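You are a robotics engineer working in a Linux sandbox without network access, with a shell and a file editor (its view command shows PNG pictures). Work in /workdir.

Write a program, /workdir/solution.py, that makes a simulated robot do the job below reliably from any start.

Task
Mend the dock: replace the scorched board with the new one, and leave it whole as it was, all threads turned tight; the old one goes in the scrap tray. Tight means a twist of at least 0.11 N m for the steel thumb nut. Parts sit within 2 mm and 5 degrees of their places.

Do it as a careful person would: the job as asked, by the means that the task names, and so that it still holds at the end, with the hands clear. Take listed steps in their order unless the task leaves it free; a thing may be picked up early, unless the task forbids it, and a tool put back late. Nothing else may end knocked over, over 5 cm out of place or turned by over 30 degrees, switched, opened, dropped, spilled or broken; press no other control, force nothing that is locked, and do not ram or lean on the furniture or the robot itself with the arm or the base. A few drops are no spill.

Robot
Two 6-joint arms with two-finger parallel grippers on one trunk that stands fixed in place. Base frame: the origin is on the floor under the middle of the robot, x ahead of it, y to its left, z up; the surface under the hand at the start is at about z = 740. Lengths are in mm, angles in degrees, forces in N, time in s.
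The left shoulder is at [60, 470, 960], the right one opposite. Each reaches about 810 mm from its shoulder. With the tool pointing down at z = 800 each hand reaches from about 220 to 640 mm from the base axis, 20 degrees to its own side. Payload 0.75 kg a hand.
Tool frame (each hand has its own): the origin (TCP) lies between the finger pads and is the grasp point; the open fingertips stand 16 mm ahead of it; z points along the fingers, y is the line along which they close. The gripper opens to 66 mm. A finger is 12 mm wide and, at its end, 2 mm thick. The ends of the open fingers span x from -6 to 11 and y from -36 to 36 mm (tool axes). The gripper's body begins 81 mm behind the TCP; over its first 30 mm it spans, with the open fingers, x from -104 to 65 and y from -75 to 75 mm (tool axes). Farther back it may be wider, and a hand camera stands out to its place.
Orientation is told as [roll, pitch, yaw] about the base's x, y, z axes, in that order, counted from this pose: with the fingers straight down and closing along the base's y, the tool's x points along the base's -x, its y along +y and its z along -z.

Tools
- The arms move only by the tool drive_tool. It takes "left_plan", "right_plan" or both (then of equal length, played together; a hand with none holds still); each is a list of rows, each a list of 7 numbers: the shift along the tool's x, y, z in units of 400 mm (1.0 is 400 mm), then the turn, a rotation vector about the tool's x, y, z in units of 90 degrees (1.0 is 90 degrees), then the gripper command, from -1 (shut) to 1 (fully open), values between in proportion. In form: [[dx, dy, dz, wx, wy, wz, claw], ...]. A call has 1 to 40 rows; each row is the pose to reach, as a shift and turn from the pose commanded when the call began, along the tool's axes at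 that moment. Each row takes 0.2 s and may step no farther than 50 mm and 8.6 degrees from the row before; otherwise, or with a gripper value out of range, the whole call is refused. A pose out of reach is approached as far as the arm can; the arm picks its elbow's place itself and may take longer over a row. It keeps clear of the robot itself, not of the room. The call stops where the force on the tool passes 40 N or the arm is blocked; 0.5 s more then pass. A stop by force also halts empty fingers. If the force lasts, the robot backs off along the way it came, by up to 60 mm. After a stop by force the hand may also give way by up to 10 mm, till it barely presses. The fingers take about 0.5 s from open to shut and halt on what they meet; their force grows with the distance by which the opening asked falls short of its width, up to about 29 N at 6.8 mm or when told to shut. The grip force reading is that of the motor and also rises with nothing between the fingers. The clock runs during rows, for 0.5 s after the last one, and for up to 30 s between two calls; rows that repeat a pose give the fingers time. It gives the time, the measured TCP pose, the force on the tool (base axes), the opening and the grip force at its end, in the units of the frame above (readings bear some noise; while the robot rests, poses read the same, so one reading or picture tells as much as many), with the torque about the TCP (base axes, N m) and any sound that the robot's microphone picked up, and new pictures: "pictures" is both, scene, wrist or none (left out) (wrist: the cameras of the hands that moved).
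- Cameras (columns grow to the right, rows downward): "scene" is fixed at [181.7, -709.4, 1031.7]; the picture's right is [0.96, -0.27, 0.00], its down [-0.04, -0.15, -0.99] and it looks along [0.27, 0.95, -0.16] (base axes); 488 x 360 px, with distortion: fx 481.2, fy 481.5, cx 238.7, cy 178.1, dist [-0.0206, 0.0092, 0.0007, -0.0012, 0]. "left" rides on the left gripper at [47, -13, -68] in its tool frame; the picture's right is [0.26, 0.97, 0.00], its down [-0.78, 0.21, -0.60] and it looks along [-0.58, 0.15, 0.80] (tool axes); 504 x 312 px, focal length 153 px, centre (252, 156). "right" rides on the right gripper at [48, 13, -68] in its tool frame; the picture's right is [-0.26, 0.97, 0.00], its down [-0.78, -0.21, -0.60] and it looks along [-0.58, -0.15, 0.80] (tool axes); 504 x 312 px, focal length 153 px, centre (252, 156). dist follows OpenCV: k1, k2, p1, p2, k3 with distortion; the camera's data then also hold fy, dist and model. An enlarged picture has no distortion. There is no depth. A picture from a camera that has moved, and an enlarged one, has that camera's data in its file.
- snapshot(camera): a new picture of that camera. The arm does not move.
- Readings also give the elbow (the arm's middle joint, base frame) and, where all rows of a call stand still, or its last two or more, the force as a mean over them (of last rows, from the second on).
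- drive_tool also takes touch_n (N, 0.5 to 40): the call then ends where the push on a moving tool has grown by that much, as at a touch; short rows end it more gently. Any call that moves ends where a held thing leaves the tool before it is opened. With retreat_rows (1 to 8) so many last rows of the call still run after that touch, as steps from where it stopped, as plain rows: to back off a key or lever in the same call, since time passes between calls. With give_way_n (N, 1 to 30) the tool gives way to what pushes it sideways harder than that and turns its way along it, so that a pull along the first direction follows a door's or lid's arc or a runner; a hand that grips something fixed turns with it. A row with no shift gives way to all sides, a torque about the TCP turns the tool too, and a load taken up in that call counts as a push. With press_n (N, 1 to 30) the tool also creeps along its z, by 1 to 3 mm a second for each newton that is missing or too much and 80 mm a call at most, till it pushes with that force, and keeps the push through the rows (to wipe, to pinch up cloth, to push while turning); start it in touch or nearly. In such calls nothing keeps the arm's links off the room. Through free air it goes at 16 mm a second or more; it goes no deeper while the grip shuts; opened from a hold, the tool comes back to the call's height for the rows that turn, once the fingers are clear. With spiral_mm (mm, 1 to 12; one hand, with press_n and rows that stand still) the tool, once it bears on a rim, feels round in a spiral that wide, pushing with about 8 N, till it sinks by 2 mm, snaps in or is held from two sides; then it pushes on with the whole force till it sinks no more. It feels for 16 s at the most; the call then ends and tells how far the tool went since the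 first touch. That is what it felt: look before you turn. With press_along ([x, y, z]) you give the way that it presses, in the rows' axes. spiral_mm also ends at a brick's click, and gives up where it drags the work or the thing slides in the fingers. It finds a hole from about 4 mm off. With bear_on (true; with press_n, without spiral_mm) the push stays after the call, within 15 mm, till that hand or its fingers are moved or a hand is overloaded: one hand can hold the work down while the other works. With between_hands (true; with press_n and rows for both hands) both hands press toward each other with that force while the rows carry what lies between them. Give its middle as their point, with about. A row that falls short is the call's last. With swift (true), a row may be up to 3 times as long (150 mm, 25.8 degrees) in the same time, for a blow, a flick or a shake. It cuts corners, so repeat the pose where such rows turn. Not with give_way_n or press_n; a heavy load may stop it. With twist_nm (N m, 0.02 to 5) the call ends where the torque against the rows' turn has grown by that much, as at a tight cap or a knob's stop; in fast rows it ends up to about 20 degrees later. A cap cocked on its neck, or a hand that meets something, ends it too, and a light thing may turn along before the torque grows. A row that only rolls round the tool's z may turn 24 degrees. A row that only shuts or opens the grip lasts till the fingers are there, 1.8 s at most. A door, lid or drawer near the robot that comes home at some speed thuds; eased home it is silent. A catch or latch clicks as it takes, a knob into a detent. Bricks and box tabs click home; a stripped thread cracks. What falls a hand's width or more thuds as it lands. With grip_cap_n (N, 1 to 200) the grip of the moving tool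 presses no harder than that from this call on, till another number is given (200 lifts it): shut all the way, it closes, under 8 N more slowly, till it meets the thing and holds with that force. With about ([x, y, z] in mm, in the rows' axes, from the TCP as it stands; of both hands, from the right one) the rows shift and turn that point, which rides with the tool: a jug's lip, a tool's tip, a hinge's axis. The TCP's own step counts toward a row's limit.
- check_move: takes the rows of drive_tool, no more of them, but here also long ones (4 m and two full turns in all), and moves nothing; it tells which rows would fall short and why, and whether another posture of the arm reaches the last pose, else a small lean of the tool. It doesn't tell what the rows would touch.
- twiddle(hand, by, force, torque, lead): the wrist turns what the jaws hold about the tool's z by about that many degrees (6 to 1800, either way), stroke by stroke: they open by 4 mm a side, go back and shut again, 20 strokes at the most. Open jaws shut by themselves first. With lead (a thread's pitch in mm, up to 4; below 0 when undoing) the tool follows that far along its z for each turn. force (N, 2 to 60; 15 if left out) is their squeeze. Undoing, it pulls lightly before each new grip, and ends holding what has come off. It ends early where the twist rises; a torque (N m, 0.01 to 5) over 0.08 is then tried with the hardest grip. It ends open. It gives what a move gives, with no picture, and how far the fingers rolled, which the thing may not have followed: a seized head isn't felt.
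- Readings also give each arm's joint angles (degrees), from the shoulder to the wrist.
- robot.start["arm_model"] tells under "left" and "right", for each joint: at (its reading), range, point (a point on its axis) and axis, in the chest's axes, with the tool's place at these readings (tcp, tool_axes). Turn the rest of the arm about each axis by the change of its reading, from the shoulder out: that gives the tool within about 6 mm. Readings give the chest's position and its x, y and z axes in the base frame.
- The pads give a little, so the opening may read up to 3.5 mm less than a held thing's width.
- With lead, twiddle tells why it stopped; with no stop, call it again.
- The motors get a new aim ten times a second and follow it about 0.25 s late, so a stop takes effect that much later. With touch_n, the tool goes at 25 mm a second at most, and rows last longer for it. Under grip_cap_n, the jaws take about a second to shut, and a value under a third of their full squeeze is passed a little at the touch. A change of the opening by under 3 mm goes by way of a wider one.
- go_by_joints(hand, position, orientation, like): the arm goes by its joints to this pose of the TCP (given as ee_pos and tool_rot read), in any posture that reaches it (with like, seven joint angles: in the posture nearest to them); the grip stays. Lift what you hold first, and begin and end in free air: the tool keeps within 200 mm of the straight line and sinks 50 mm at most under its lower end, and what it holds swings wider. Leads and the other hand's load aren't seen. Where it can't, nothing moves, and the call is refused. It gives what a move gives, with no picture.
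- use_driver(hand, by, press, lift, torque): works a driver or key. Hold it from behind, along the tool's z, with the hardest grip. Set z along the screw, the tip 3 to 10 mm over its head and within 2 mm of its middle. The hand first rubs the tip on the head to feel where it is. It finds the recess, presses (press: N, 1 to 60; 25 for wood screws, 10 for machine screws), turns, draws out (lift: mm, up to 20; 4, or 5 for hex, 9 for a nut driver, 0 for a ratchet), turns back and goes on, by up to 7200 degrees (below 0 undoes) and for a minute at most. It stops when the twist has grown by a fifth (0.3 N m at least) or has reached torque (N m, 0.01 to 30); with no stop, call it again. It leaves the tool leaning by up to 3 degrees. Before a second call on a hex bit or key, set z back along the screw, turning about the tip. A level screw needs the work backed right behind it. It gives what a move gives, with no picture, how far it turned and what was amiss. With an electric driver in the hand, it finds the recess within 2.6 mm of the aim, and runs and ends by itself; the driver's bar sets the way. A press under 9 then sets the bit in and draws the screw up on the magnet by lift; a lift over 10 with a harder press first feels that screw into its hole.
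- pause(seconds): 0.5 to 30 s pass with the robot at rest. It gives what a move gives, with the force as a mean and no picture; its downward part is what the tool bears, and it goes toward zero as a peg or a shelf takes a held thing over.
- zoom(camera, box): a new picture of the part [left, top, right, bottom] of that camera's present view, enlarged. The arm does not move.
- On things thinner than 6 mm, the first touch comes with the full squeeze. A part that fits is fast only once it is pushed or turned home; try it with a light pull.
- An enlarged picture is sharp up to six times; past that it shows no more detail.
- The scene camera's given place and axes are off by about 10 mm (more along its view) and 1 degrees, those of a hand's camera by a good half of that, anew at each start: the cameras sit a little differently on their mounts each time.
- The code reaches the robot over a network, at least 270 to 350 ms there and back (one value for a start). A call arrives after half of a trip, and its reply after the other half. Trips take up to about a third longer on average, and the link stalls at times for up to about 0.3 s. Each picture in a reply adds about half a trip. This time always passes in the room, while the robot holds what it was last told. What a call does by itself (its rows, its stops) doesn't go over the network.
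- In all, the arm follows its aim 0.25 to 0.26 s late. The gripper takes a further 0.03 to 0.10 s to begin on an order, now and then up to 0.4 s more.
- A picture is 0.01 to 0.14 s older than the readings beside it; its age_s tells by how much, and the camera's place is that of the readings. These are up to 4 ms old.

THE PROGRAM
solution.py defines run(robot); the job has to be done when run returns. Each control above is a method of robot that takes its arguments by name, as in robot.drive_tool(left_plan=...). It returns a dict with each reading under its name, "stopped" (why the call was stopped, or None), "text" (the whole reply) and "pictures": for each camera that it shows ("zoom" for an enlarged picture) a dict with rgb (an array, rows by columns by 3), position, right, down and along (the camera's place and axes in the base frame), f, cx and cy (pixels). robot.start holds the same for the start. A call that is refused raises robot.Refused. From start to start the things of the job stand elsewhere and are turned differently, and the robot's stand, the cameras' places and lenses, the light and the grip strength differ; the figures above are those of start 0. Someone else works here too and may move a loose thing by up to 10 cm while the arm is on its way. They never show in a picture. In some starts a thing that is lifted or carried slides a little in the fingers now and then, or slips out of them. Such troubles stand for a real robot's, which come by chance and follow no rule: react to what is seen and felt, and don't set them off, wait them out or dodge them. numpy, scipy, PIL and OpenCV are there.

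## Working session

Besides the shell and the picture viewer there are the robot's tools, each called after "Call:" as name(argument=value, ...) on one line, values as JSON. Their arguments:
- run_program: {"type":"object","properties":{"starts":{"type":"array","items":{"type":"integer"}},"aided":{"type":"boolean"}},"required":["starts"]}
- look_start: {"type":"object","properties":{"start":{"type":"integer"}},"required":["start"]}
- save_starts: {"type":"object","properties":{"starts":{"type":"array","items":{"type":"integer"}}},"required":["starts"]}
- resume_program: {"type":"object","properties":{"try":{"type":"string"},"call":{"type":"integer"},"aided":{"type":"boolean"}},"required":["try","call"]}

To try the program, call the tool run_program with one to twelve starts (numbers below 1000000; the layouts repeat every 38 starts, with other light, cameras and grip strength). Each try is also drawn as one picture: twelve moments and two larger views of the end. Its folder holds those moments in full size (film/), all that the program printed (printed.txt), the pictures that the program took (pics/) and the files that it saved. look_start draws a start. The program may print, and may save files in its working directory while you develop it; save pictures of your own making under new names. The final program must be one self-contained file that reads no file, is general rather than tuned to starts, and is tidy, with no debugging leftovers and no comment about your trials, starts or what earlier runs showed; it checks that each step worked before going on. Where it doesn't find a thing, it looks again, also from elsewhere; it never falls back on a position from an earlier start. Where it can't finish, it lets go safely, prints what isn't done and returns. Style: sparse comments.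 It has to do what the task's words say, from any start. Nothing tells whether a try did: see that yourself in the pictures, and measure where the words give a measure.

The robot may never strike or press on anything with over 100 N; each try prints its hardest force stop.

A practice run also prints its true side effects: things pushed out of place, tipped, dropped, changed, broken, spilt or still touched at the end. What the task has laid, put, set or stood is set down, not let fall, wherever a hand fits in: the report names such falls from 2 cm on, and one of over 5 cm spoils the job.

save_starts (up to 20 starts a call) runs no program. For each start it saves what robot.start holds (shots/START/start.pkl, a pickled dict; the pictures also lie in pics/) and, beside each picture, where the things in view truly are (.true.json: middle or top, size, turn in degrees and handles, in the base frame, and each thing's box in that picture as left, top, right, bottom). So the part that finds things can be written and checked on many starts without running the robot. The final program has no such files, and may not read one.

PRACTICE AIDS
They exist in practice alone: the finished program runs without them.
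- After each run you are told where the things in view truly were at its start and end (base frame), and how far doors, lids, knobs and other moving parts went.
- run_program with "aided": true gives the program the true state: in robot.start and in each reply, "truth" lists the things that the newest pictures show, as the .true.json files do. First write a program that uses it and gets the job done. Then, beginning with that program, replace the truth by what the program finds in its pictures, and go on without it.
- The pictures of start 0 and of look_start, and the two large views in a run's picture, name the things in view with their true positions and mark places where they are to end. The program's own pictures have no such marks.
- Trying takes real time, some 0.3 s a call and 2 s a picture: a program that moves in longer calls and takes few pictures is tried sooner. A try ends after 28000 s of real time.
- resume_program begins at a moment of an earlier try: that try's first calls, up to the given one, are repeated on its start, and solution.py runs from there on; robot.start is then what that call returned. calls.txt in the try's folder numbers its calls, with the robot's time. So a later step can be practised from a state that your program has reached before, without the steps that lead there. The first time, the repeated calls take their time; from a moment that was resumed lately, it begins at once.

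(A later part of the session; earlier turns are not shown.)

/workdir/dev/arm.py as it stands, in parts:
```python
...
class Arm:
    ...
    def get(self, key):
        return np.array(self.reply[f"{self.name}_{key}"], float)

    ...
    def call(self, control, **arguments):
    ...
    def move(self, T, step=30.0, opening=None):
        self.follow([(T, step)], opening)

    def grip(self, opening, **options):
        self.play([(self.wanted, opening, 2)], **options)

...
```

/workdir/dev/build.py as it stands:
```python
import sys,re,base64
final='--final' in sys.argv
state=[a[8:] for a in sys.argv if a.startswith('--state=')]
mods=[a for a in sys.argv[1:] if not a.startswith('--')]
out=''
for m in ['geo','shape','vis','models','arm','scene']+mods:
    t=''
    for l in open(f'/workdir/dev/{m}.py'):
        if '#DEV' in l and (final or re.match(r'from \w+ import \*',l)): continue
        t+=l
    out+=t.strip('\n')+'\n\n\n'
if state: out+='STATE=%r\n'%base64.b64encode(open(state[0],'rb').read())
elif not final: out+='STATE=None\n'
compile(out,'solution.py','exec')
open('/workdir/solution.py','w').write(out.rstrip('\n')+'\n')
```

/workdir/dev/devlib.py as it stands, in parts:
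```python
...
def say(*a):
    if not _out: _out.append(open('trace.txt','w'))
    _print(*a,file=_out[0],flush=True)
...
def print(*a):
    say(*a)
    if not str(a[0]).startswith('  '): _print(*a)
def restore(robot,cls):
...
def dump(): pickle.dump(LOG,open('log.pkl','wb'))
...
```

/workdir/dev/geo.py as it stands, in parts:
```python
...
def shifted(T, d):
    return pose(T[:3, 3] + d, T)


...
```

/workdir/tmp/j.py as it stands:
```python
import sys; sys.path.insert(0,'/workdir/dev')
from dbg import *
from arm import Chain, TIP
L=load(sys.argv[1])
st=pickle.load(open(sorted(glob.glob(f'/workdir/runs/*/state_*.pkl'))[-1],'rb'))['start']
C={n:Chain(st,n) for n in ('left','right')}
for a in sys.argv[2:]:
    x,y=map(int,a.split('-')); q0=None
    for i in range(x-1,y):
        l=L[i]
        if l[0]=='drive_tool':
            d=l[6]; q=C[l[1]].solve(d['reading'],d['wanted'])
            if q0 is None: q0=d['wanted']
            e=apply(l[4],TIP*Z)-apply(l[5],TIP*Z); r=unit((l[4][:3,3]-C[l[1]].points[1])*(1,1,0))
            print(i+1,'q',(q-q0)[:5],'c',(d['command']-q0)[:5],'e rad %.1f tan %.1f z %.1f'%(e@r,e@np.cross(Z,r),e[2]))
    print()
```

```bash
cd /workdir; cat > tmp/c.sh <<'EOF'
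#!/bin/bash
# c.sh RUN from to  (call numbers)
awk -v a=$2 -v b=$3 '{ if (match($0,/^ *[\[<][0-9]+/)) { s=substr($0,RSTART,RLENGTH); gsub(/[^0-9]/,"",s); n=s+0 } if (n>=a && n<=b) print }' /workdir/runs/$1/trace.txt | sed 's/ ([-0-9. ]*) F/ F/; s/^ *//; s/scr([^)]*)//g; s/the torque grew by the amount asked/TWIST/; s/ (left hand)//; s/ (right hand)//' | cut -c1-${4:-150}
EOF
chmod +x tmp/c.sh; grep -n "STATE" runs/031_start19/trace.txt | head -3;  tmp/c.sh 031_start19 36 90
```

```text
43:STATE 43 1 56.1
76:STATE 69 1 97.9
136:STATE 120 1 206.7
[36] 50.5 l (512.0 97.1 839.8) e(0.0 1.0 -1.7) F(-1.8 0.8 0.9) Tz 0.0 q7 -0.2 gap 65.9
<37> FITTED_COVER 0.99 0.99 at (529.1 98.9 752.2) -86.3 tilt 0.1 moved (0.5 0.1 0.2) (-0.0 0.1 0.3)
registered skew [ 1.04 -1.72  0.  ] offset [ 0.65 -4.95  0.41]
[38] 53.1 l (433.3 128.8 1005.2) e(-0.6 -1.2 0.7) F(6.9 -6.7 0.9) Tz -0.03 q7 46.3 gap 65.9
<40> TRAY 1.00 1.00 at (404.5 141.9 738.9) 53.6 tilt 0.5 moved (-1.1 -2.0 -1.1) (-0.1 -0.5 0.7)
[41] 56.1 l (290.7 127.7 1005.5) e(0.7 -2.3 1.5) F(2.8 -5.6 1.4) Tz 0.05 q7 54.4 gap 65.9
<43> TRAY 0.88 0.83 at (398.3 152.7 748.5) 53.6 tilt 0.7 moved (-5.7 -1.9 8.5) (0.6 -0.4 -0.2)
STATE 43 1 56.1
TRUE new(470 -49 748;99,0) cov(530 95 768;-90,0) ste(530 150 784;-90,0) ste(530 45 784;-90,0)  bas(530 95 766;-90,0)
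STEP take off the first thumb nut
plan cover left cost 5.9 lean 20 [390. -80. 740.] -60 True
plan thumb nut left cost 4.8 lean 14 [534. 256. 740.] -24 True
[44] 60.5 l (528.3 45.3 832.4) e(-1.6 2.8 -4.0) F(-8.3 7.1 0.5) Tz -0.03 q7 -0.9 gap 21.4
<45> FITTED_COVER 0.99 0.98 at (527.1 93.0 751.6) -86.7 tilt 0.2 moved (-2.8 -1.0 -0.4) (-0.0 0.2 5.1)
[46] 62.4 l (530.8 43.3 816.6) e(-1.1 1.7 -3.1) F(-7.4 7.4 0.4) Tz 0.01 q7 -1.1 gap 21.4
[47] 63.9 l (531.9 41.9 806.1) e(0.0 0.2 -1.5) F(1.6 -2.3 2.0) Tz 0.01 q7 -1.2 gap 21.4
<48> FITTED_COVER 0.98 0.97 at (527.2 93.0 751.8) -86.7 tilt 0.1 moved (-0.2 -0.1 -0.2) (-0.0 0.0 0.1)
[49] 65.9 l (531.4 42.4 802.3) e(-0.4 0.7 -1.4) F(0.1 -1.2 2.1) Tz -0.04 q7 -1.3 gap 21.4
[50] 67.2 l (530.8 43.1 796.6) e(-1.0 1.4 -3.1) F(-5.4 4.5 0.6) Tz 0.0 q7 -1.3 gap 21.4
<51> NUT 1.00 1.00 at (530.5 43.2 779.0) -86.7 tilt 0.0 moved (0.4 0.1 0.0) (0.0 -0.0 -0.0)
[52] 68.9 l (530.2 43.0 794.8) e(-1.9 1.2 -3.8) F(-8.9 7.3 1.0) Tz 0.01 q7 -1.3 gap 21.4
[53] 70.1 l (530.9 42.6 795.3) e(-1.3 0.8 -3.4) F(0.2 -1.1 -1.2) Tz -0.04 q7 -1.3 gap 21.4
[54] 71.6 l (531.2 41.9 788.5) e(-1.0 0.2 -1.2) F(-4.2 2.5 1.5) Tz -0.01 q7 -1.5 gap 21.4
[55] 72.9 l (532.2 41.1 787.4) e(0.1 -0.7 1.7) F(-1.2 1.3 1.8) Tz 0.01 q7 -1.5 gap 21.4
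[56] 74.3 l (533.5 41.5 786.9) e(1.4 -0.2 1.2) F(-1.7 2.6 -0.7) Tz 0.02 q7 -34.3 gap 21.4
[57] 75.3 l (533.3 40.9 788.6) e(1.2 -0.8 2.9) F(-2.8 1.8 -0.7) Tz 0.0 q7 -34.9 gap 21.4
[58] 76.4 l (533.3 40.9 788.7) e(1.2 -0.8 3.0) F(2.4 -2.6 -0.6) Tz -0.01 q7 -34.9 gap 21.4
[59] 77.6 l (531.5 42.6 785.0) e(-0.6 0.9 -0.7) F(-2.5 2.1 -0.8) Tz 0.01 q7 -34.9 gap 21.4
[60] 80.9 l (530.7 42.9 785.5) e(-1.5 1.1 -0.1) F(-2.7 1.3 -0.3) Tz 0.0 q7 31.9 gap 13.1
[61] 83.2 l (530.7 42.7 786.1) e(-1.4 1.0 0.4) F(3.2 -1.9 0.1) Tz 0.01 q7 -34.4 gap 21.1
[62] 84.3 l (530.8 42.6 786.3) e(-1.4 0.9 0.6) F(-3.7 2.3 -1.1) Tz 0.05 q7 -34.7 gap 21.1
[63] 85.5 l (532.2 41.4 786.7) e(0.0 -0.3 1.0) F(4.9 -3.8 -1.3) Tz -0.02 q7 -35.3 gap 21.1
[64] 88.9 l (534.8 42.3 788.5) e(2.6 0.4 2.9) F(-3.5 3.0 -0.9) Tz 0.01 q7 31.8 gap 13.4
[65] 92.0 l (532.0 43.9 787.6) e(1.3 1.2 2.3) F(4.4 -3.7 -2.2) Tz 0.01 q7 -158.7 gap 20.5
[66] 93.1 l (532.8 42.7 787.6) e(2.0 -0.0 2.4) F(6.9 -5.8 0.4) Tz -0.01 q7 -159.4 gap 20.5
[67] 94.3 l (532.0 43.9 787.4) e(1.2 1.2 2.1) F(-4.2 3.8 -0.4) Tz -0.03 q7 -159.3 gap 20.5
[68] 95.4 l (531.7 43.5 787.5) e(0.9 0.8 2.2) F(-1.0 1.8 0.7) Tz 0.0 q7 -159.3 gap 20.5
[69] 97.9 l (538.8 48.0 789.7) e(8.0 5.2 4.5) F(4.3 -0.6 -0.7) Tz 0.01 q7 -108.3 gap 0.0 stopped in row 6: the held thing left the tool
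Trying again: the left arm fell short (stopped in row 6: the held thing left the tool; the commanded pose is now the measured one).
TRUE new(470 -49 748;99,0) cov(529 95 769;-90,0) ste(530 150 785;-90,0) ste(529 45 785;28,0) bas(529 95 767;-90,0) 
STATE 69 1 97.9
TRUE new(470 -49 748;99,0) cov(529 95 769;-90,0) ste(530 150 785;-90,0) ste(529 45 785;28,0) bas(529 95 767;-90,0) 
[70] 99.5 l (539.1 48.3 788.7) e(0.2 0.2 -1.0) F(8.6 -5.7 1.5) Tz -0.01 q7 -108.8 gap 25.9
[71] 101.7 l (534.1 46.2 811.3) e(-4.7 -1.8 -4.7) F(4.7 -3.4 -2.5) Tz -0.01 q7 -108.3 gap 25.9
[72] 102.8 l (534.4 45.8 812.1) e(0.3 -0.4 0.8) F(2.4 -1.7 0.0) Tz -0.01 q7 -108.3 gap 25.9
plan cover left cost 5.7 lean 20 [390. -80. 740.] -60 True
plan thumb nut left cost 5.0 lean 14 [534. 256. 740.] -24 True
[73] 104.2 l (533.9 46.2 816.5) e(-0.3 0.0 0.5) F(-1.8 1.9 -2.8) Tz -0.01 q7 -108.4 gap 25.9
[74] 106.2 l (512.4 42.9 835.1) e(0.2 1.1 -1.4) F(9.8 -8.5 -1.7) Tz 0.02 q7 0.2 gap 21.1
<75> FITTED_COVER 0.98 0.95 at (526.7 94.5 752.4) -86.7 tilt 0.3 moved (-0.5 1.4 0.4) (0.0 -0.3 -0.0)
[76] 108.3 l (529.9 45.6 816.5) e(-0.9 2.6 -3.2) F(-9.0 7.1 0.4) Tz -0.02 q7 -0.9 gap 21.1
[77] 109.8 l (531.3 44.6 807.2) e(0.5 1.5 -0.5) F(0.2 0.1 2.0) Tz 0.01 q7 -1.3 gap 21.1
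<78> FITTED_COVER 0.98 0.98 at (526.4 93.3 751.8) -86.7 tilt 0.2 moved (0.1 -1.0 -0.2) (-0.0 0.2 -0.0)
[79] 111.9 l (531.9 43.6 801.7) e(0.8 1.6 -1.9) F(-8.9 8.2 0.7) Tz -0.02 q7 -1.3 gap 21.1
[80] 113.2 l (532.3 43.1 799.7) e(1.2 1.1 0.1) F(-2.3 3.1 2.2) Tz -0.02 q7 -1.3 gap 21.1
<81> NUT 1.00 1.00 at (529.3 43.1 779.1) -86.7 tilt 0.0 moved (-0.2 -0.3 -0.2) (0.0 0.0 -0.0)
[82] 115.0 l (531.9 43.3 799.0) e(1.0 1.6 0.4) F(-3.5 3.8 2.6) Tz 0.02 q7 -1.3 gap 21.1
[83] 116.1 l (531.8 41.2 798.0) e(0.8 -0.4 -0.6) F(7.4 -5.9 -0.6) Tz -0.02 q7 -1.1 gap 21.1
[84] 117.5 l (529.8 42.5 786.2) e(-1.1 0.9 -3.5) F(-7.5 6.6 0.5) Tz 0.01 q7 -1.1 gap 21.1
[85] 119.0 l (531.1 41.2 786.3) e(0.2 -0.5 0.7) F(1.6 -1.8 0.8) Tz 0.07 q7 -1.1 gap 21.1
[86] 121.4 l (529.1 42.0 786.2) e(-0.5 -0.7 1.0) F(-0.2 -1.6 -2.7) Tz 0.01 q7 -158.4 gap 21.1
[87] 126.2 l (531.3 41.8 787.0) e(1.7 -0.9 1.8) F(3.8 -2.8 0.0) Tz -0.03 q7 156.2 gap 13.8
[88] 130.4 l (528.9 41.1 786.9) e(-0.7 -1.5 1.7) F(-2.1 1.5 -1.2) Tz 0.0 q7 -158.8 gap 21.4
[89] 131.5 l (528.8 40.9 787.1) e(-0.8 -1.8 1.9) F(-0.6 -0.7 -1.2) Tz -0.02 q7 -159.0 gap 21.4
[90] 132.7 l (528.9 40.9 787.2) e(-0.7 -1.8 2.0) F(-0.5 -0.4 -0.3) Tz -0.02 q7 -159.0 gap 21.4
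```

```bash
cd /workdir; grep -n "STATE\|STEP\|gauge\|risen\|Trying" runs/031_start9/trace.txt | head -20;  grep -n "STATE\|STEP\|gauge\|risen\|Trying" runs/031_start19/trace.txt | cut -c1-60| head -20; tmp/c.sh 031_start19 104 122
```

```text
1:STEP find the things
42:STATE 43 1 55.2
44:STEP take off the first thumb nut
82:    gauge 4.7
88:    risen 0.5
111:STATE 101 2 186.0
113:STEP take off the second thumb nut
146:Trying again: the fingers slid off a thumb nut.
148:STATE 131 2 236.6
204:    gauge 4.3
210:    risen 5.7
212:Trying again: a thumb nut was still on its thread.
214:STATE 188 2 353.1
252:    gauge 4.4
258:    risen 7.0
260:Trying again: a thumb nut was still on its thread.
262:STATE 227 2 414.2
281:Trying again: the right arm fell short (stopped in row 8 (right hand): the held thing left the tool; the commanded pose is now the measured one).
283:STATE 242 2 437.5
323:Trying again: the fingers slid off a thumb nut.
1:STEP find the things
43:STATE 43 1 56.1
45:STEP take off the first thumb nut
74:Trying again: the left arm fell short (stopped in row 6 (
76:STATE 69 1 97.9
126:    gauge 4.5
132:    risen 4.5
134:Trying again: a thumb nut was still on its thread.
136:STATE 120 1 206.7
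153:Trying again: the fingers met something beside the thumb
155:STATE 133 1 223.7
174:Trying again: the left arm fell short (stopped in row 16
176:STATE 148 1 247.7
211:    gauge 4.4
217:    risen 8.4
219:Trying again: a thumb nut was still on its thread.
221:STATE 184 1 306.6
241:Trying again: the left arm fell short (stopped in row 16
243:STATE 200 1 333.1
254:Trying again: the cover could not be made out.
[104] 175.5 l (529.3 42.3 786.2) e(-0.3 -0.4 1.0) F(-8.0 7.1 0.0) Tz 0.0 q7 -158.5 gap 20.8
[105] 180.2 l (530.8 41.5 786.2) e(1.2 -1.3 1.0) F(4.0 -3.5 1.0) Tz -0.01 q7 156.1 gap 13.8
[106] 184.5 l (528.5 42.9 785.1) e(-1.1 0.3 -0.2) F(-7.7 5.8 0.2) Tz 0.02 q7 -158.6 gap 20.8
[107] 189.1 l (529.7 41.5 785.6) e(0.1 -1.2 0.4) F(3.6 -2.8 -0.1) Tz 0.0 q7 156.2 gap 13.4
[108] 192.2 l (528.5 40.1 784.8) e(-3.0 -1.1 -4.2) F(-7.3 6.2 0.6) Tz -0.01 q7 -1.1 gap 21.4
[109] 193.4 l (529.0 39.7 785.1) e(-2.4 -1.5 -3.9) F(-3.9 4.4 -1.5) Tz 0.02 q7 -1.3 gap 21.4
[110] 194.5 l (529.5 40.2 785.3) e(-2.0 -0.9 -3.7) F(-4.1 3.5 -1.9) Tz 0.0 q7 -1.3 gap 21.4
[111] 195.8 l (530.7 39.9 788.9) e(-0.8 -1.3 -0.1) F(-4.4 3.4 -1.4) Tz 0.03 q7 -1.3 gap 21.4
[112] 196.9 l (532.0 38.9 791.5) e(0.5 -2.2 2.5) F(4.4 -3.9 -0.9) Tz 0.03 q7 -1.2 gap 21.4
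[113] 198.0 l (532.3 40.5 789.4) e(0.8 -0.7 0.4) F(7.6 -8.0 -1.5) Tz -0.01 q7 -1.2 gap 21.4
<114> FITTED_COVER 0.93 0.91 at (526.6 93.0 752.2) -86.7 tilt 0.0 moved (-0.1 -0.3 0.2) (-0.0 0.0 0.0)
<115> NUT 1.00 1.00 at (529.7 42.9 783.5) -86.7 tilt 0.0 moved (0.2 -0.2 -0.3) (0.0 -0.0 0.0)
gauge 4.5
TRUE new(470 -49 748;99,0) cov(530 95 768;-90,0) ste(530 150 784;-90,0) ste(530 45 789;-12,0) bas(530 95 766;-90,0) 
[116] 201.0 l (532.2 41.5 789.2) e(0.7 0.4 0.4) F(0.7 -0.8 0.3) Tz 0.0 q7 -1.2 gap 13.4
[117] 202.2 l (532.2 41.5 789.5) e(-0.4 -0.3 0.7) F(7.0 -6.1 0.7) Tz 0.02 q7 -1.2 gap 13.4
[118] 204.1 l (531.0 43.3 793.2) e(-1.6 1.5 -2.5) F(0.7 -0.3 -4.8) Tz -0.04 q7 -1.4 gap 12.8
<119> FITTED_COVER 0.92 0.87 at (526.1 93.8 754.8) -86.8 tilt 2.2 moved (-0.5 0.7 2.8) (-2.0 -0.9 -0.1)
risen 4.5
[120] 206.7 l (532.0 41.8 791.3) e(-0.6 -0.1 2.5) F(2.6 -1.8 8.2) Tz 0.01 q7 -1.5 gap 12.8
Trying again: a thumb nut was still on its thread.
TRUE new(470 -49 748;99,0) cov(529 96 770;-89,2) ste(528 151 786;-89,2) ste(529 46 792;-21,2) bas(529 96 768;-89,2) 
STATE 120 1 206.7
TRUE new(470 -49 748;99,0) cov(529 96 770;-89,2) ste(528 151 786;-89,2) ste(529 46 792;-21,2) bas(529 96 768;-89,2) 
[121] 208.3 l (532.1 41.9 791.2) e(-0.5 0.0 2.4) F(-1.0 1.0 0.9) Tz -0.01 q7 -1.4 gap 25.9
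[122] 210.6 l (531.5 43.2 815.0) e(-1.0 1.4 -1.0) F(1.1 -1.4 -2.5) Tz 0.01 q7 -1.5 gap 25.9
plan cover left cost 5.7 lean 20 [390. -80. 740.] -60 True
plan thumb nut left cost 5.0 lean 14 [534. 256. 740.] -24 True
```

```bash
cd /workdir; tmp/c.sh 031_start9 78 85;  tmp/c.sh 031_start9 113 131; tmp/c.sh 031_start9 150 227 | grep -v "gap 2[015]" | sed 's/new([^)]*) //'
```

```text
<78> NUT 0.98 0.97 at (481.3 -105.5 783.7) -0.0 tilt 0.0 moved (0.6 0.1 -0.1) (0.0 0.0 -0.0)
gauge 4.7
TRUE new(320 12 748;143,0) cov(481 -55 768;-90,0) ste(481 0 784;-90,0) ste(481 -105 789;87,0) bas(481 -55 766;-90,0) 
[79] 156.6 r (483.2 -103.7 786.7) e(0.8 0.4 -1.1) F(-5.1 -5.0 1.8) Tz 0.01 q7 0.5 gap 13.6
[80] 157.8 r (483.1 -103.7 786.7) e(0.9 0.1 -1.1) F(2.1 1.7 -0.6) Tz 0.0 q7 0.5 gap 13.6
[81] 159.5 r (484.0 -102.2 793.9) e(1.7 1.7 -0.9) F(5.0 4.0 -3.2) Tz 0.03 q7 0.4 gap 13.6
<82> FITTED_COVER 0.85 0.72 at (481.4 -55.7 752.7) -90.9 tilt 0.9 moved (0.0 -0.1 0.7) (0.3 0.8 -0.0)
risen 0.5
[83] 162.1 r (482.8 -103.5 808.8) e(0.6 0.4 -2.1) F(1.4 1.2 -2.1) Tz -0.01 q7 0.4 gap 13.6
<84> NUT 0.96 0.96 at (481.5 -105.5 807.4) 41.0 tilt 0.4 moved (0.1 -0.1 -0.2) (-0.4 0.4 0.0)
plan cover right cost 2.5 lean 12 [ 358. -160.  740.] -90 True
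plan thumb nut right cost 0.9 lean 4 [ 454. -224.  740.] 32 True
[85] 165.2 r (455.8 -221.8 809.5) e(-0.4 0.8 -1.6) F(6.0 2.4 -1.8) Tz -0.02 q7 1.0 gap 13.6
bare 49 0
[113] 203.9 r (482.9 2.2 788.5) e(-0.2 1.1 -1.1) F(-0.2 -0.5 2.0) Tz 0.01 q7 0.1 gap 20.6
[114] 205.3 r (483.1 1.9 785.5) e(0.0 0.8 -0.1) F(0.9 0.1 1.6) Tz -0.02 q7 0.1 gap 20.6
[115] 206.6 r (482.3 1.1 783.4) e(-0.7 -0.0 -2.3) F(-0.7 -1.2 -0.7) Tz 0.0 q7 33.4 gap 20.6
[116] 207.7 r (482.3 1.0 783.6) e(-0.7 -0.1 -2.1) F(-3.1 -3.7 -0.9) Tz 0.01 q7 33.6 gap 20.6
[117] 208.9 r (482.3 0.9 783.8) e(-0.7 -0.2 -1.9) F(-1.4 -0.9 -1.0) Tz -0.05 q7 33.6 gap 20.6
[118] 210.1 r (482.2 0.9 784.0) e(-0.8 -0.2 -1.7) F(-1.9 -1.5 -1.7) Tz 0.0 q7 33.6 gap 20.6
[119] 213.5 r (479.9 2.2 784.7) e(-3.1 1.1 -1.0) F(3.3 4.0 2.1) Tz -0.01 q7 -33.1 gap 13.1
[120] 215.6 r (484.0 -1.1 783.2) e(1.0 -2.2 -2.5) F(-0.5 -1.0 -1.3) Tz 0.03 q7 33.2 gap 21.0
[121] 216.8 r (483.1 -1.6 783.9) e(0.0 -2.7 -1.8) F(-2.0 -2.7 -0.7) Tz 0.0 q7 33.3 gap 21.1
[122] 218.0 r (484.0 0.7 786.5) e(0.9 -0.4 0.9) F(6.1 6.2 -0.5) Tz 0.01 q7 34.0 gap 21.1
[123] 221.5 r (480.4 4.2 786.5) e(-2.6 3.1 0.9) F(6.0 8.0 0.6) Tz -0.02 q7 -33.1 gap 13.8
[124] 224.8 r (484.0 0.2 789.4) e(1.9 0.3 4.2) F(8.6 8.7 -2.5) Tz 0.0 q7 157.3 gap 20.8
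[125] 225.8 r (483.9 0.5 789.8) e(1.8 0.6 4.5) F(-0.3 0.2 -0.4) Tz 0.01 q7 157.7 gap 20.8
[126] 227.0 r (483.4 -0.1 787.4) e(1.3 -0.0 2.2) F(4.2 4.5 0.4) Tz 0.01 q7 157.7 gap 20.8
[127] 228.1 r (483.5 1.0 791.5) e(1.4 1.0 6.3) F(-6.0 -8.2 0.3) Tz 0.02 q7 157.8 gap 20.8
[128] 229.1 r (483.0 1.1 791.3) e(0.9 1.2 6.1) F(-5.6 -6.0 1.0) Tz 0.02 q7 157.9 gap 20.8
[129] 230.3 r (482.8 1.2 791.5) e(0.8 1.2 6.3) F(-1.1 -1.8 0.5) Tz 0.01 q7 157.8 gap 20.8
[130] 231.3 r (482.7 1.0 791.3) e(0.7 1.1 6.1) F(-0.2 -0.9 0.1) Tz -0.02 q7 157.8 gap 20.8
[131] 236.6 r (480.5 0.9 791.4) e(-1.4 0.9 6.1) F(-6.4 -5.6 1.4) Tz -0.03 q7 -157.9 gap 0.0
Trying again: the fingers slid off a thumb nut.
TRUE new(320 12 748;143,0) cov(481 -55 768;-90,0) ste(481 0 785;25,0) ste(454 -225 745;77,0) bas(481 -55 766;-90,0) 
STATE 131 2 236.6
TRUE new(320 12 748;143,0) cov(481 -55 768;-90,0) ste(481 0 785;25,0) ste(454 -225 745;77,0) bas(481 -55 766;-90,0) 
[154] 271.9 r (480.9 0.1 786.2) e(-0.6 0.5 1.0) F(3.9 4.2 1.8) Tz -0.05 q7 -157.7 gap 13.8
[156] 280.8 r (480.8 0.6 787.5) e(-0.6 1.0 2.3) F(1.4 2.5 1.7) Tz -0.01 q7 -157.1 gap 13.7
[159] 290.9 r (480.4 0.1 786.4) e(-1.0 0.4 1.1) F(-2.3 -2.5 1.2) Tz 0.0 q7 -157.0 gap 14.0
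[165] 304.9 r (481.3 0.7 786.6) e(-0.2 1.1 1.4) F(-4.3 -4.6 -0.4) Tz -0.01 q7 -157.5 gap 13.9
[167] 313.7 r (480.7 0.6 785.7) e(-0.8 1.0 0.5) F(0.7 2.1 0.1) Tz 0.0 q7 -157.1 gap 14.2
[169] 322.7 r (481.5 0.4 787.5) e(-0.0 0.8 2.3) F(-0.1 1.2 -0.2) Tz -0.03 q7 -157.4 gap 14.2
[175] 336.3 r (480.4 0.8 782.6) e(-1.0 1.2 -2.7) F(1.1 1.4 1.8) Tz 0.04 q7 -157.6 gap 13.4
<182> FITTED_COVER 0.97 0.97 at (479.1 -55.2 752.2) -91.2 tilt 0.1 moved (-0.8 1.1 0.2) (0.1 0.0 -0.2)
<183> NUT 0.98 0.95 at (481.4 0.2 783.3) -91.2 tilt 0.0 moved (1.2 0.4 -0.5) (-0.0 -0.0 -0.0)
gauge 4.3
TRUE cov(480 -55 768;-90,0) ste(481 0 789;-30,0) ste(454 -225 745;77,0) bas(480 -55 766;-90,0) 
[184] 347.8 r (482.6 1.7 787.1) e(-0.4 0.4 -1.7) F(5.1 6.6 0.3) Tz 0.02 q7 0.0 gap 13.4
[185] 348.9 r (482.6 1.7 787.2) e(-0.5 -0.7 -1.6) F(1.5 2.3 0.0) Tz 0.06 q7 0.0 gap 13.4
[186] 350.7 r (482.2 1.3 791.7) e(-0.9 -1.0 -4.0) F(1.7 3.3 -5.1) Tz 0.01 q7 0.2 gap 13.3
<187> FITTED_COVER 0.99 0.98 at (480.2 -53.7 755.2) -91.5 tilt 2.8 moved (1.1 1.5 3.2) (2.6 -0.8 -0.4)
risen 5.7
[188] 353.1 r (483.2 3.4 790.8) e(0.2 1.1 2.0) F(3.3 4.5 8.2) Tz 0.01 q7 0.2 gap 13.1
Trying again: a thumb nut was still on its thread.
TRUE cov(481 -53 771;-91,2) ste(481 2 793;-26,2) ste(454 -225 745;77,0) bas(481 -52 769;-91,2) 
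STATE 188 2 353.1
TRUE cov(481 -53 771;-91,2) ste(481 2 793;-26,2) ste(454 -225 745;77,0) bas(481 -52 769;-91,2) 
[189] 355.6 r (483.1 3.7 790.9) e(0.1 1.3 2.2) F(0.1 1.2 -0.7) Tz 0.02 q7 0.2 gap 26.2
[190] 357.6 r (483.0 3.8 817.5) e(-0.0 1.4 1.5) F(0.4 1.5 -4.3) Tz -0.01 q7 0.0 gap 26.2
plan cover right cost 2.5 lean 12 [ 342. -160.  740.] -90 True
plan thumb nut right cost 4.5 lean 14 [ 390. -288.  740.] 29 True
<192> FITTED_COVER 0.92 0.89 at (481.2 -52.8 754.0) -92.0 tilt 1.5 moved (2.1 2.4 2.0) (1.5 -0.4 -0.8)
<195> FITTED_COVER 0.99 0.98 at (480.2 -54.2 752.6) -91.7 tilt 0.3 moved (-0.3 1.1 0.6) (0.3 0.1 0.2)
<198> NUT 0.99 0.97 at (482.7 1.3 782.9) -91.7 tilt 0.0 moved (0.8 0.9 0.1) (0.0 -0.0 0.0)
[205] 380.4 r (484.7 2.2 788.7) e(1.7 0.4 3.4) F(-1.7 -1.3 0.3) Tz 0.0 q7 -158.0 gap 13.4
[211] 393.9 r (481.6 1.7 782.4) e(-1.5 -0.1 -2.8) F(1.2 1.0 0.4) Tz 0.0 q7 -158.1 gap 13.4
<221> FITTED_COVER 0.97 0.96 at (478.1 -52.4 752.0) -91.2 tilt 0.2 moved (-2.2 2.2 -0.0) (0.1 0.2 0.5)
<222> NUT 1.00 1.00 at (480.5 3.6 783.4) -91.2 tilt 0.0 moved (1.1 1.0 -0.4) (-0.0 -0.0 -0.0)
gauge 4.4
TRUE cov(479 -51 771;-90,2) ste(480 4 793;169,2) ste(454 -225 745;77,0) bas(480 -50 769;-90,2) 
[223] 408.8 r (483.1 4.8 785.3) e(-1.6 1.3 -3.7) F(6.7 8.3 -0.3) Tz 0.0 q7 -0.7 gap 13.0
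[224] 410.0 r (483.1 4.7 785.4) e(-0.5 -0.3 -3.6) F(-2.0 -2.1 -0.1) Tz 0.0 q7 -0.6 gap 13.0
[225] 411.8 r (484.1 4.0 792.0) e(0.5 -1.0 -4.0) F(1.7 1.8 -6.2) Tz 0.0 q7 0.0 gap 13.0
<226> FITTED_COVER 0.99 0.98 at (481.3 -52.7 756.2) -92.8 tilt 3.5 moved (3.0 -0.3 4.2) (2.9 -1.8 -1.6)
risen 7.0
[227] 414.2 r (485.1 5.0 789.3) e(1.5 -0.1 0.3) F(2.6 4.7 0.8) Tz 0.0 q7 -0.2 gap 12.8
Trying again: a thumb nut was still on its thread.
TRUE cov(482 -51 773;-92,4) ste(483 3 797;163,4) ste(454 -225 745;77,0) bas(481 -51 771;-92,4) 
STATE 227 2 414.2
TRUE cov(482 -51 773;-92,4) ste(483 3 797;163,4) ste(454 -225 745;77,0) bas(481 -51 771;-92,4) 
```

```bash
cd /workdir; python3 tmp/j.py 031_start9 113-131 152-181; python3 tmp/j.py 031_start19 54-69
```

```text
113 q [ 0.06  0.27 -0.3   0.05 -0.02] c [-0.04 -0.27 -0.22  0.09 -0.35] e rad 0.7 tan 0.9 z -1.1
114 q [ 0.03  0.46 -0.1   0.06 -0.41] c [-0.06 -0.03 -0.04  0.09 -0.72] e rad 0.6 tan 0.5 z -0.1
115 q [ 0.    0.5   0.21  0.15 -0.54] c [-0.06 -1.01 -0.04  0.09 -0.72] e rad -0.5 tan 0.5 z -2.3
116 q [ 0.01  0.45  0.25  0.1  -0.54] c [-0.08 -1.11 -0.04  0.09 -0.67] e rad -0.6 tan 0.5 z -2.1
117 q [ 0.03  0.5   0.11  0.02 -0.39] c [-0.09 -1.21 -0.04  0.09 -0.64] e rad -0.6 tan 0.4 z -1.9
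118 q [ 0.01  0.37  0.34  0.1  -0.55] c [-0.1  -1.29 -0.04  0.09 -0.61] e rad -0.7 tan 0.5 z -1.7
119 q [ 0.16  0.33  0.26  0.37 -0.26] c [-0.1  -1.29 -0.04  0.09 -0.61] e rad -1.3 tan 3.0 z -1.0
120 q [-0.27  0.34  0.57  0.22 -0.74] c [-0.1  -1.29 -0.04  0.09 -0.61] e rad -1.0 tan -2.2 z -2.5
121 q [-0.23  0.21  0.64  0.21 -0.47] c [-0.04 -1.41 -0.04  0.09 -0.6 ] e rad -2.0 tan -1.8 z -1.8
122 q [-0.12  0.31  0.    0.1  -0.34] c [ 0.01 -1.48 -0.04  0.09 -0.7 ] e rad 0.3 tan -0.9 z 0.9
123 q [ 0.25  0.22  0.2   0.36 -0.59] c [ 0.01 -1.48 -0.04  0.09 -0.7 ] e rad 0.6 tan 4.0 z 0.9
124 q [-0.16 -0.77  1.67  0.16 -1.56] c [ 0.01 -2.94  0.99  0.09 -1.25] e rad 1.5 tan -1.3 z 4.2
125 q [-0.15 -0.79  1.67  0.19 -1.59] c [ 0.04 -1.77  0.99  0.09 -1.29] e rad 1.7 tan -1.0 z 4.5
126 q [-0.14 -0.78  2.08  0.15 -1.92] c [ 0.07 -1.56  0.99  0.09 -1.32] e rad 0.9 tan -1.0 z 2.2
127 q [-0.05 -0.69  1.08  0.06 -0.92] c [ 0.09 -1.46  0.99  0.09 -1.33] e rad 1.7 tan -0.4 z 6.3
128 q [ 0.01 -0.64  1.   -0.   -0.8 ] c [ 0.11 -1.58  0.99  0.09 -1.09] e rad 1.5 tan 0.1 z 6.1
129 q [ 0.01 -0.67  1.04  0.03 -0.8 ] c [ 0.1  -1.6   0.99  0.09 -0.86] e rad 1.5 tan 0.2 z 6.3
130 q [ 0.02 -0.61  0.93 -0.02 -0.66] c [ 0.09 -1.62  0.99  0.09 -0.64] e rad 1.3 tan 0.2 z 6.1
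131 q [ 0.11 -0.79  1.23  0.16 -0.48] c [ 0.09 -1.52  0.99  0.09 -0.64] e rad -0.3 tan 1.7 z 6.1

152 q [-0.08 -0.11 -0.21  0.18  0.18] c [-0.11 -1.36 -0.22  0.09 -0.15] e rad 0.7 tan -0.3 z 2.3
153 q [-0.09 -0.11 -0.09  0.19 -0.12] c [-0.1  -1.25 -0.22  0.09 -0.18] e rad 1.2 tan -0.4 z 1.9
154 q [ 0.03 -0.17  0.15  0.13 -0.05] c [-0.1  -1.25 -0.22  0.09 -0.18] e rad -0.1 tan 0.8 z 1.0
155 q [-0.11 -0.12  0.1  -0.04 -0.07] c [-0.1  -1.25 -0.22  0.09 -0.18] e rad 0.1 tan -1.4 z 0.8
156 q [ 0.04 -0.12 -0.19  0.22  0.27] c [-0.1  -1.25 -0.22  0.09 -0.18] e rad 0.3 tan 1.1 z 2.3
157 q [-0.05 -0.03 -0.33  0.14  0.13] c [-0.1  -1.25 -0.22  0.09 -0.18] e rad 1.2 tan -0.1 z 2.2
158 q [-0.06 -0.01  0.21  0.15 -0.29] c [-0.1  -1.16 -0.22  0.09 -0.16] e rad 0.1 tan -0.1 z -0.8
159 q [ 0.06 -0.11 -0.01  0.13  0.21] c [-0.1  -1.16 -0.22  0.09 -0.16] e rad -0.4 tan 1.1 z 1.1
160 q [-0.04  0.12  0.1   0.11 -0.14] c [-0.1  -1.16 -0.22  0.09 -0.16] e rad -0.4 tan -0.1 z -1.9
161 q [-0.06  0.06  0.24  0.15 -0.08] c [-0.09 -1.24 -0.22  0.09 -0.12] e rad -1.0 tan -0.1 z -2.0
162 q [-0.07  0.03  0.29  0.13 -0.1 ] c [-0.09 -1.33 -0.22  0.09 -0.13] e rad -1.1 tan -0.3 z -2.0
163 q [-0.06  0.02  0.27  0.08  0.02] c [-0.08 -1.42 -0.22  0.09 -0.14] e rad -1.4 tan -0.3 z -1.9
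164 q [-0.08 -0.02 -0.1   0.13 -0.2 ] c [-0.06 -1.5  -0.22  0.09 -0.35] e rad 1.3 tan -0.5 z 1.0
165 q [-0.04  0.05 -0.34  0.39  0.21] c [-0.06 -1.4  -0.22  0.09 -0.35] e rad 0.7 tan 0.9 z 1.4
166 q [-0.12 -0.02 -0.06  0.33 -0.07] c [-0.06 -1.4  -0.22  0.09 -0.35] e rad 0.6 tan -0.2 z 0.7
167 q [ 0.09 -0.09  0.1   0.09 -0.11] c [-0.06 -1.4  -0.22  0.09 -0.35] e rad 0.2 tan 1.3 z 0.5
168 q [-0.08 -0.13  0.44  0.24 -0.28] c [-0.06 -1.4  -0.22  0.09 -0.35] e rad -0.7 tan -0.1 z -1.0
169 q [ 0.01 -0.1  -0.24  0.13  0.23] c [-0.06 -1.4  -0.22  0.09 -0.35] e rad 0.6 tan 0.5 z 2.3
170 q [-0.09 -0.2  -0.61  0.25  0.31] c [-0.06 -1.4  -0.22  0.09 -0.35] e rad 2.4 tan -0.1 z 5.6
171 q [-0.13 -0.16 -0.44  0.06 -0.17] c [-0.06 -1.15 -0.22  0.09 -0.36] e rad 3.2 tan -1.3 z 4.5
172 q [-0.13 -0.16 -0.4  -0.01  0.2 ] c [-0.03 -0.96 -0.22  0.09 -0.25] e rad 1.7 tan -1.5 z 4.0
173 q [-0.12 -0.09 -0.51 -0.05  0.34] c [ 0.01 -0.77 -0.22  0.09 -0.26] e rad 1.5 tan -1.5 z 3.8
174 q [-0.1  -0.13  0.38  0.22 -0.22] c [ 0.07 -0.89 -0.22  0.09 -0.1 ] e rad -0.7 tan -0.3 z -0.7
175 q [ 0.09  0.31 -0.1   0.15 -0.18] c [ 0.07 -0.79 -0.22  0.09 -0.1 ] e rad 0.2 tan 1.6 z -2.7
176 q [-0.02  1.3  -2.14 -0.08  1.47] c [ 0.07  0.67 -2.47  0.1   1.25] e rad -1.3 tan -0.5 z -6.5
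177 q [-0.03  1.35 -2.42  0.01  1.91] c [ 0.08 -0.62 -2.47  0.1   1.4 ] e rad -1.7 tan -0.4 z -5.7
178 q [-0.01  1.32 -2.44 -0.11  1.95] c [ 0.09 -0.88 -2.47  0.1   1.48] e rad -1.7 tan -0.5 z -5.3
179 q [-0.02  1.24 -2.53 -0.06  2.23] c [ 0.1  -1.13 -2.47  0.1   1.54] e rad -2.1 tan -0.5 z -4.1
180 q [-0.03  1.16 -2.44  0.13  2.01] c [ 0.12 -1.21 -2.47  0.1   1.32] e rad -1.5 tan 0.2 z -3.6
181 q [-0.02  1.21 -2.7   0.18  2.12] c [ 0.11 -1.19 -2.47  0.1   1.11] e rad -0.8 tan 0.4 z -2.7

54 q [-0.03 -0.12  0.47  0.26 -0.22] c [-0.12 -0.56 -0.22  0.1  -0.43] e rad -0.8 tan -0.6 z -1.2
55 q [-0.03  0.07  0.34  0.27 -0.59] c [-0.13 -0.31 -0.04  0.11 -0.95] e rad 0.5 tan -0.5 z 1.7
56 q [-0.02  0.21  0.18 -0.15 -0.69] c [-0.13 -1.3  -0.04  0.11 -0.95] e rad 1.2 tan 0.8 z 1.2
57 q [-0.01  0.2  -0.13  0.   -0.34] c [-0.1  -1.41 -0.04  0.11 -0.78] e rad 1.4 tan 0.2 z 2.9
58 q [-0.03  0.09  0.07  0.07 -0.52] c [-0.09 -1.42 -0.04  0.11 -0.57] e rad 1.4 tan 0.2 z 3.0
59 q [-0.02  0.2   0.49  0.01 -0.47] c [-0.09 -1.44 -0.04  0.11 -0.36] e rad -1.1 tan 0.2 z -0.7
60 q [ 0.03 -0.06  0.89 -0.   -0.54] c [-0.09 -1.34 -0.04  0.11 -0.36] e rad -1.8 tan -0.2 z -0.1
61 q [ 0.03 -0.08  0.82 -0.01 -0.48] c [-0.09 -1.34 -0.04  0.11 -0.36] e rad -1.7 tan -0.2 z 0.4
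62 q [ 0.   -0.03  0.68  0.07 -0.38] c [-0.09 -1.42 -0.04  0.11 -0.59] e rad -1.6 tan -0.3 z 0.6
63 q [ 0.01  0.04  0.55  0.05 -0.76] c [-0.1  -1.41 -0.04  0.11 -0.82] e rad 0.2 tan -0.2 z 1.0
64 q [-0.16 -0.04  0.4  -0.05 -0.88] c [-0.1  -1.31 -0.04  0.11 -0.82] e rad 1.6 tan 2.1 z 2.9
65 q [-0.15 -0.57  1.57  0.05 -1.18] c [-0.11 -2.78  1.02  0.12 -1.38] e rad 0.1 tan 1.7 z 2.3
66 q [-0.15 -0.56  1.6   0.18 -1.6 ] c [-0.06 -1.69  1.02  0.12 -1.46] e rad 1.5 tan 1.3 z 2.4
67 q [-0.11 -0.68  1.82 -0.07 -1.42] c [-0.02 -1.58  1.02  0.12 -1.42] e rad 0.1 tan 1.7 z 2.1
68 q [-0.06 -0.67  1.79 -0.08 -1.39] c [ 0.02 -1.48  1.02  0.12 -1.5 ] e rad 0.1 tan 1.2 z 2.2
69 q [-0.72 -0.56  1.21 -0.33 -1.36] c [ 0.02 -1.48  1.02  0.12 -1.5 ] e rad 2.6 tan 9.2 z 4.5
```

```bash
cd /workdir/dev; cat > e19.py <<'EOF'
def run(robot):
    job, done = restore(robot, Job)
    try:
        arm=job.arm
        arm.grip(26); arm.move(shifted(arm.goal,20*Z),4); arm.move(shifted(arm.goal,-5*Z),4); arm.way[:]=0; arm.grip(26)
        say('STILL 2')
        for k in range(10): arm.grip(26)
        say('STILL exact 1')
        for k in range(10): arm.call('drive_tool',right_plan=[[0,0,0,0,0,0,26/33-1]])
        say('STILL exact swift')
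        for k in range(10): arm.call('drive_tool',right_plan=[[0,0,0,0,0,0,26/33-1]]*2,swift=True)
        say('GRIP exact')
        for k in range(10): arm.call('drive_tool',right_plan=[[0,0,0,0,0,0,(26 if k%2 else 14)/33-1]]*2)
        say('ROLL exact')
        for k in range(10): arm.call('drive_tool',right_plan=[[0,0,0,0,0,(1 if k%2 else -1)*j*.25,26/33-1] for j in range(1,5)])
        say('PAUSE')
        for k in range(4): arm.call('pause',seconds=1)
    finally:
        dump()
EOF
python3 build.py devlib job e19 --state=../runs/031_start9/state_131.pkl
```

```text
(no output)
```

Call:
resume_program(try="031_start9", call=131, aided=true)

```text
start 9: the program ran to its end; ended at 325 s after 58 calls; force stops 0; side effects: none; picture: runs/032_start9/film.png
truly, at the start (base frame, mm): new board middle [320.0, 12.0, 748.0], turned 143.0 degrees; dock cover middle [480.0, -55.0, 768.0], turned -90.0 degrees; steel thumb nut middle [480.0, 0.0, 784.0], turned -90.0 degrees; steel thumb nut middle [480.0, -105.0, 784.0], turned -90.0 degrees; scrap tray top [609.0, 37.0, 744.0], turned -77.0 degrees; dock base middle [480.0, -55.0, 766.0], turned -90.0 degrees; scrap tray middle [609.0, 37.0, 750.0], turned -77.0 degrees
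truly, at the end (base frame, mm): new board middle [320.0, 12.0, 748.0], turned 143.0 degrees; dock cover middle [480.0, -56.0, 768.0], turned -90.0 degrees; steel thumb nut middle [480.0, 0.0, 785.0], turned 26.0 degrees; steel thumb nut middle [454.0, -225.0, 745.0], turned 77.0 degrees; scrap tray top [609.0, 37.0, 744.0], turned -77.0 degrees; scrap tray middle [609.0, 37.0, 750.0], turned -77.0 degrees; dock leaflet middle [840.0, -95.0, 873.0], turned -97.0 degrees
```

```bash
cd /workdir; sed 's/^ *\[[0-9]*\] [0-9.]* r ([^)]*) //; s/ F(.*//' runs/032_start9/trace.txt | tr '\n' ' ' | sed 's/ \([A-Z][A-Z]\)/\n\1/g'
```

```text
e(-1.6 2.0 7.4) (0.4 0.0 0.7) e(-2.3 -0.3 -1.0) (-0.6 0.5 0.8) e(-2.9 -1.4 -1.6) (-0.5 0.5 0.8) e(-1.9 -0.2 1.9) (-0.3 0.4 0.8)
STILL 2 e(-1.8 -0.1 2.1) (-0.3 0.4 0.8) e(-1.7 -0.1 2.3) (-0.3 0.4 0.7) e(-1.5 -0.0 2.4) (-0.3 0.3 0.7) e(-1.4 0.1 2.5) (-0.3 0.3 0.7) e(-1.3 0.1 2.6) (-0.3 0.3 0.7) e(-1.3 0.1 2.8) (-0.2 0.3 0.7) e(-1.2 0.1 2.9) (-0.2 0.3 0.7) e(-1.2 -0.1 3.1) (-0.2 0.3 0.7) e(-1.1 -0.1 3.2) (-0.2 0.3 0.7) e(-1.1 -0.1 3.2) (-0.2 0.3 0.7)
STILL exact 1 e(-1.0 -0.1 3.3) (-0.2 0.3 0.7) e(-1.0 -0.1 3.4) (-0.2 0.3 0.7) e(-0.9 -0.1 3.4) (-0.2 0.3 0.7) e(-0.9 -0.1 3.5) (-0.2 0.3 0.7) e(-0.9 -0.1 3.5) (-0.2 0.3 0.7) e(-0.9 -0.1 3.5) (-0.2 0.3 0.7) e(-0.8 -0.1 3.6) (-0.2 0.3 0.7) e(-0.8 -0.1 3.6) (-0.2 0.3 0.7) e(-0.8 -0.1 3.6) (-0.2 0.3 0.7) e(-0.8 -0.2 3.8) (-0.2 0.3 0.7)
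STILL exact swift e(-0.7 -0.2 3.8) (-0.2 0.3 0.7) e(-0.7 -0.2 3.8) (-0.2 0.3 0.7) e(-0.7 -0.2 3.9) (-0.2 0.3 0.7) e(-0.7 -0.2 3.9) (-0.2 0.3 0.7) e(-0.6 -0.2 3.9) (-0.2 0.3 0.6) e(-0.6 -0.2 3.9) (-0.2 0.3 0.6) e(-0.6 -0.3 4.0) (-0.2 0.3 0.6) e(-0.6 -0.3 4.0) (-0.2 0.3 0.6) e(-0.6 -0.3 4.0) (-0.2 0.3 0.6) e(-0.3 -1.0 3.7) (-0.4 0.2 0.7)
GRIP exact e(-0.3 -1.4 3.9) (-0.5 0.2 0.8) e(-0.8 -1.3 3.5) (-0.4 0.3 0.7) e(-0.1 -1.6 1.8) (-0.4 0.1 0.8) e(-0.7 -1.8 -0.6) (-0.4 0.1 0.7) e(-0.1 -1.6 2.2) (-0.5 0.1 0.8) e(-0.4 -1.7 2.6) (-0.6 0.3 0.8) e(-0.2 -1.8 2.6) (-0.6 0.3 0.8) e(-0.4 -1.6 2.6) (-0.5 0.3 0.8) e(0.1 -2.0 2.7) (-0.6 0.1 0.7) e(-0.1 -1.8 2.6) (-0.5 0.2 0.8)
ROLL exact e(-0.5 -0.1 1.7) (-3.5 -3.5 17.5) e(-1.3 -0.4 1.1) (11.0 12.2 -69.3) e(-1.8 -0.9 -0.4) (-3.6 -3.2 17.3) e(-2.5 -1.2 -1.4) (10.8 12.1 -69.3) e(-1.8 -0.5 1.3) (-3.7 -3.3 17.1) e(-2.4 -0.8 0.3) (10.7 12.1 -69.2) e(-2.1 -0.5 0.4) (-3.7 -3.3 17.4) e(-1.6 -0.2 2.0) (10.9 12.1 -69.1) e(-1.4 0.0 1.7) (-3.6 -3.4 17.4) e(-1.7 -0.1 2.0) (11.0 12.2 -69.2)
PAUSE e(-1.6 0.3 3.0) (11.1 12.2 -69.3) e(-1.5 0.4 3.1) (11.1 12.2 -69.3) e(-1.4 0.5 3.3) (11.1 12.2 -69.3) e(-1.4 0.6 3.4) (11.1 12.2 -69.3) 
```

```bash
cd /workdir; cat > solution.py <<'EOF'
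import numpy as np
from scipy.spatial.transform import Rotation as R
def show(robot,r,tag):
    t=robot.zoom(camera='right',box=[200,100,284,152])['truth']
    print(tag,r['right_ee_pos'],r['right_finger_gap'],r['right_contact_force'],[(x['name'][:8],x['centre'],x['yaw'],x.get('tilt')) for x in t if ('nut' in x['name'] or 'base' in x['name']) and 'centre' in x and x['centre'][2]>760],r['stopped'])
def run(robot):
    r=robot.drive_tool(right_plan=[[0,0,0,0,0,0,-1]]*2,grip_cap_n=200); show(robot,r,'grip')
    r=robot.drive_tool(right_plan=[[0,0,0,0,0,-k*8/90,-1] for k in range(1,5)]); show(robot,r,'turn')
    for k in range(5):
        up=(R.from_euler('xyz',r['right_tool_rot'],degrees=True).as_matrix()@np.diag([-1,1,-1]))[2]
        r=robot.drive_tool(right_plan=[[*map(float,up*j*2/400),0,0,0,-1] for j in (1,2)]); show(robot,r,'lift')
EOF
```

```text
(no output)
```

Call:
resume_program(try="031_start9", call=183, aided=true)

```text
start 9: the program ran to its end; ended at 360 s after 14 calls; force stops 0; side effects: dock nut is still touched; picture: runs/033_start9/film.png
truly, at the start (base frame, mm): new board middle [320.0, 12.0, 748.0], turned 143.0 degrees; dock cover middle [480.0, -55.0, 768.0], turned -90.0 degrees; steel thumb nut middle [480.0, 0.0, 784.0], turned -90.0 degrees; steel thumb nut middle [480.0, -105.0, 784.0], turned -90.0 degrees; scrap tray top [609.0, 37.0, 744.0], turned -77.0 degrees; dock base middle [480.0, -55.0, 766.0], turned -90.0 degrees; scrap tray middle [609.0, 37.0, 750.0], turned -77.0 degrees
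truly, at the end (base frame, mm): new board middle [320.0, 12.0, 748.0], turned 143.0 degrees; dock cover middle [480.0, -55.0, 768.0], turned -90.0 degrees; steel thumb nut middle [481.0, 1.0, 805.0], turned 6.0 degrees; steel thumb nut middle [454.0, -225.0, 745.0], turned 77.0 degrees; scrap tray top [609.0, 37.0, 744.0], turned -77.0 degrees; dock base middle [480.0, -55.0, 766.0], turned -90.0 degrees; scrap tray middle [609.0, 37.0, 750.0], turned -77.0 degrees; dock leaflet middle [840.0, -95.0, 873.0], turned -97.0 degrees
grip [479.9, -0.9, 801.5] 13.4 [4.9, 5.8, -0.3] [('steel th', [481.0, 0.0, 789.0], -30.0, 0), ('dock bas', [481.0, -55.0, 767.0], -90.0, 0)] None
turn [479.1, 0.1, 802.0] 13.2 [-1.0, 0.3, 0.2] [('steel th', [481.0, 1.0, 790.0], 5.0, 6), ('dock bas', [481.0, -55.0, 766.0], -90.0, 0)] None
lift [478.9, -0.0, 802.3] 13.1 [0.7, 0.8, -1.1] [('steel th', [480.0, 1.0, 790.0], 6.0, 6), ('dock bas', [481.0, -55.0, 766.0], -90.0, 0)] None
lift [478.4, -0.9, 803.3] 13.1 [1.3, 2.4, -1.8] [('steel th', [480.0, 0.0, 791.0], 6.0, 6), ('dock bas', [480.0, -55.0, 766.0], -90.0, 0)] None
lift [479.1, -0.4, 808.9] 13.1 [6.0, 6.5, -3.3] [('steel th', [481.0, 0.0, 797.0], 6.0, 6), ('dock bas', [480.0, -55.0, 766.0], -90.0, 0)] None
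lift [479.0, -0.4, 813.1] 13.1 [0.3, 0.5, -3.0] [('steel th', [481.0, 0.0, 801.0], 6.0, 6), ('dock bas', [480.0, -55.0, 766.0], -90.0, 0)] None
lift [479.9, 0.1, 816.9] 13.1 [5.0, 6.3, -2.3] [('steel th', [481.0, 1.0, 805.0], 6.0, 6), ('dock bas', [480.0, -55.0, 766.0], -90.0, 0)] None
```

```bash
cd /workdir; sed -i 's/-k\*8\/90/0/' solution.py
```

```text
(no output)
```

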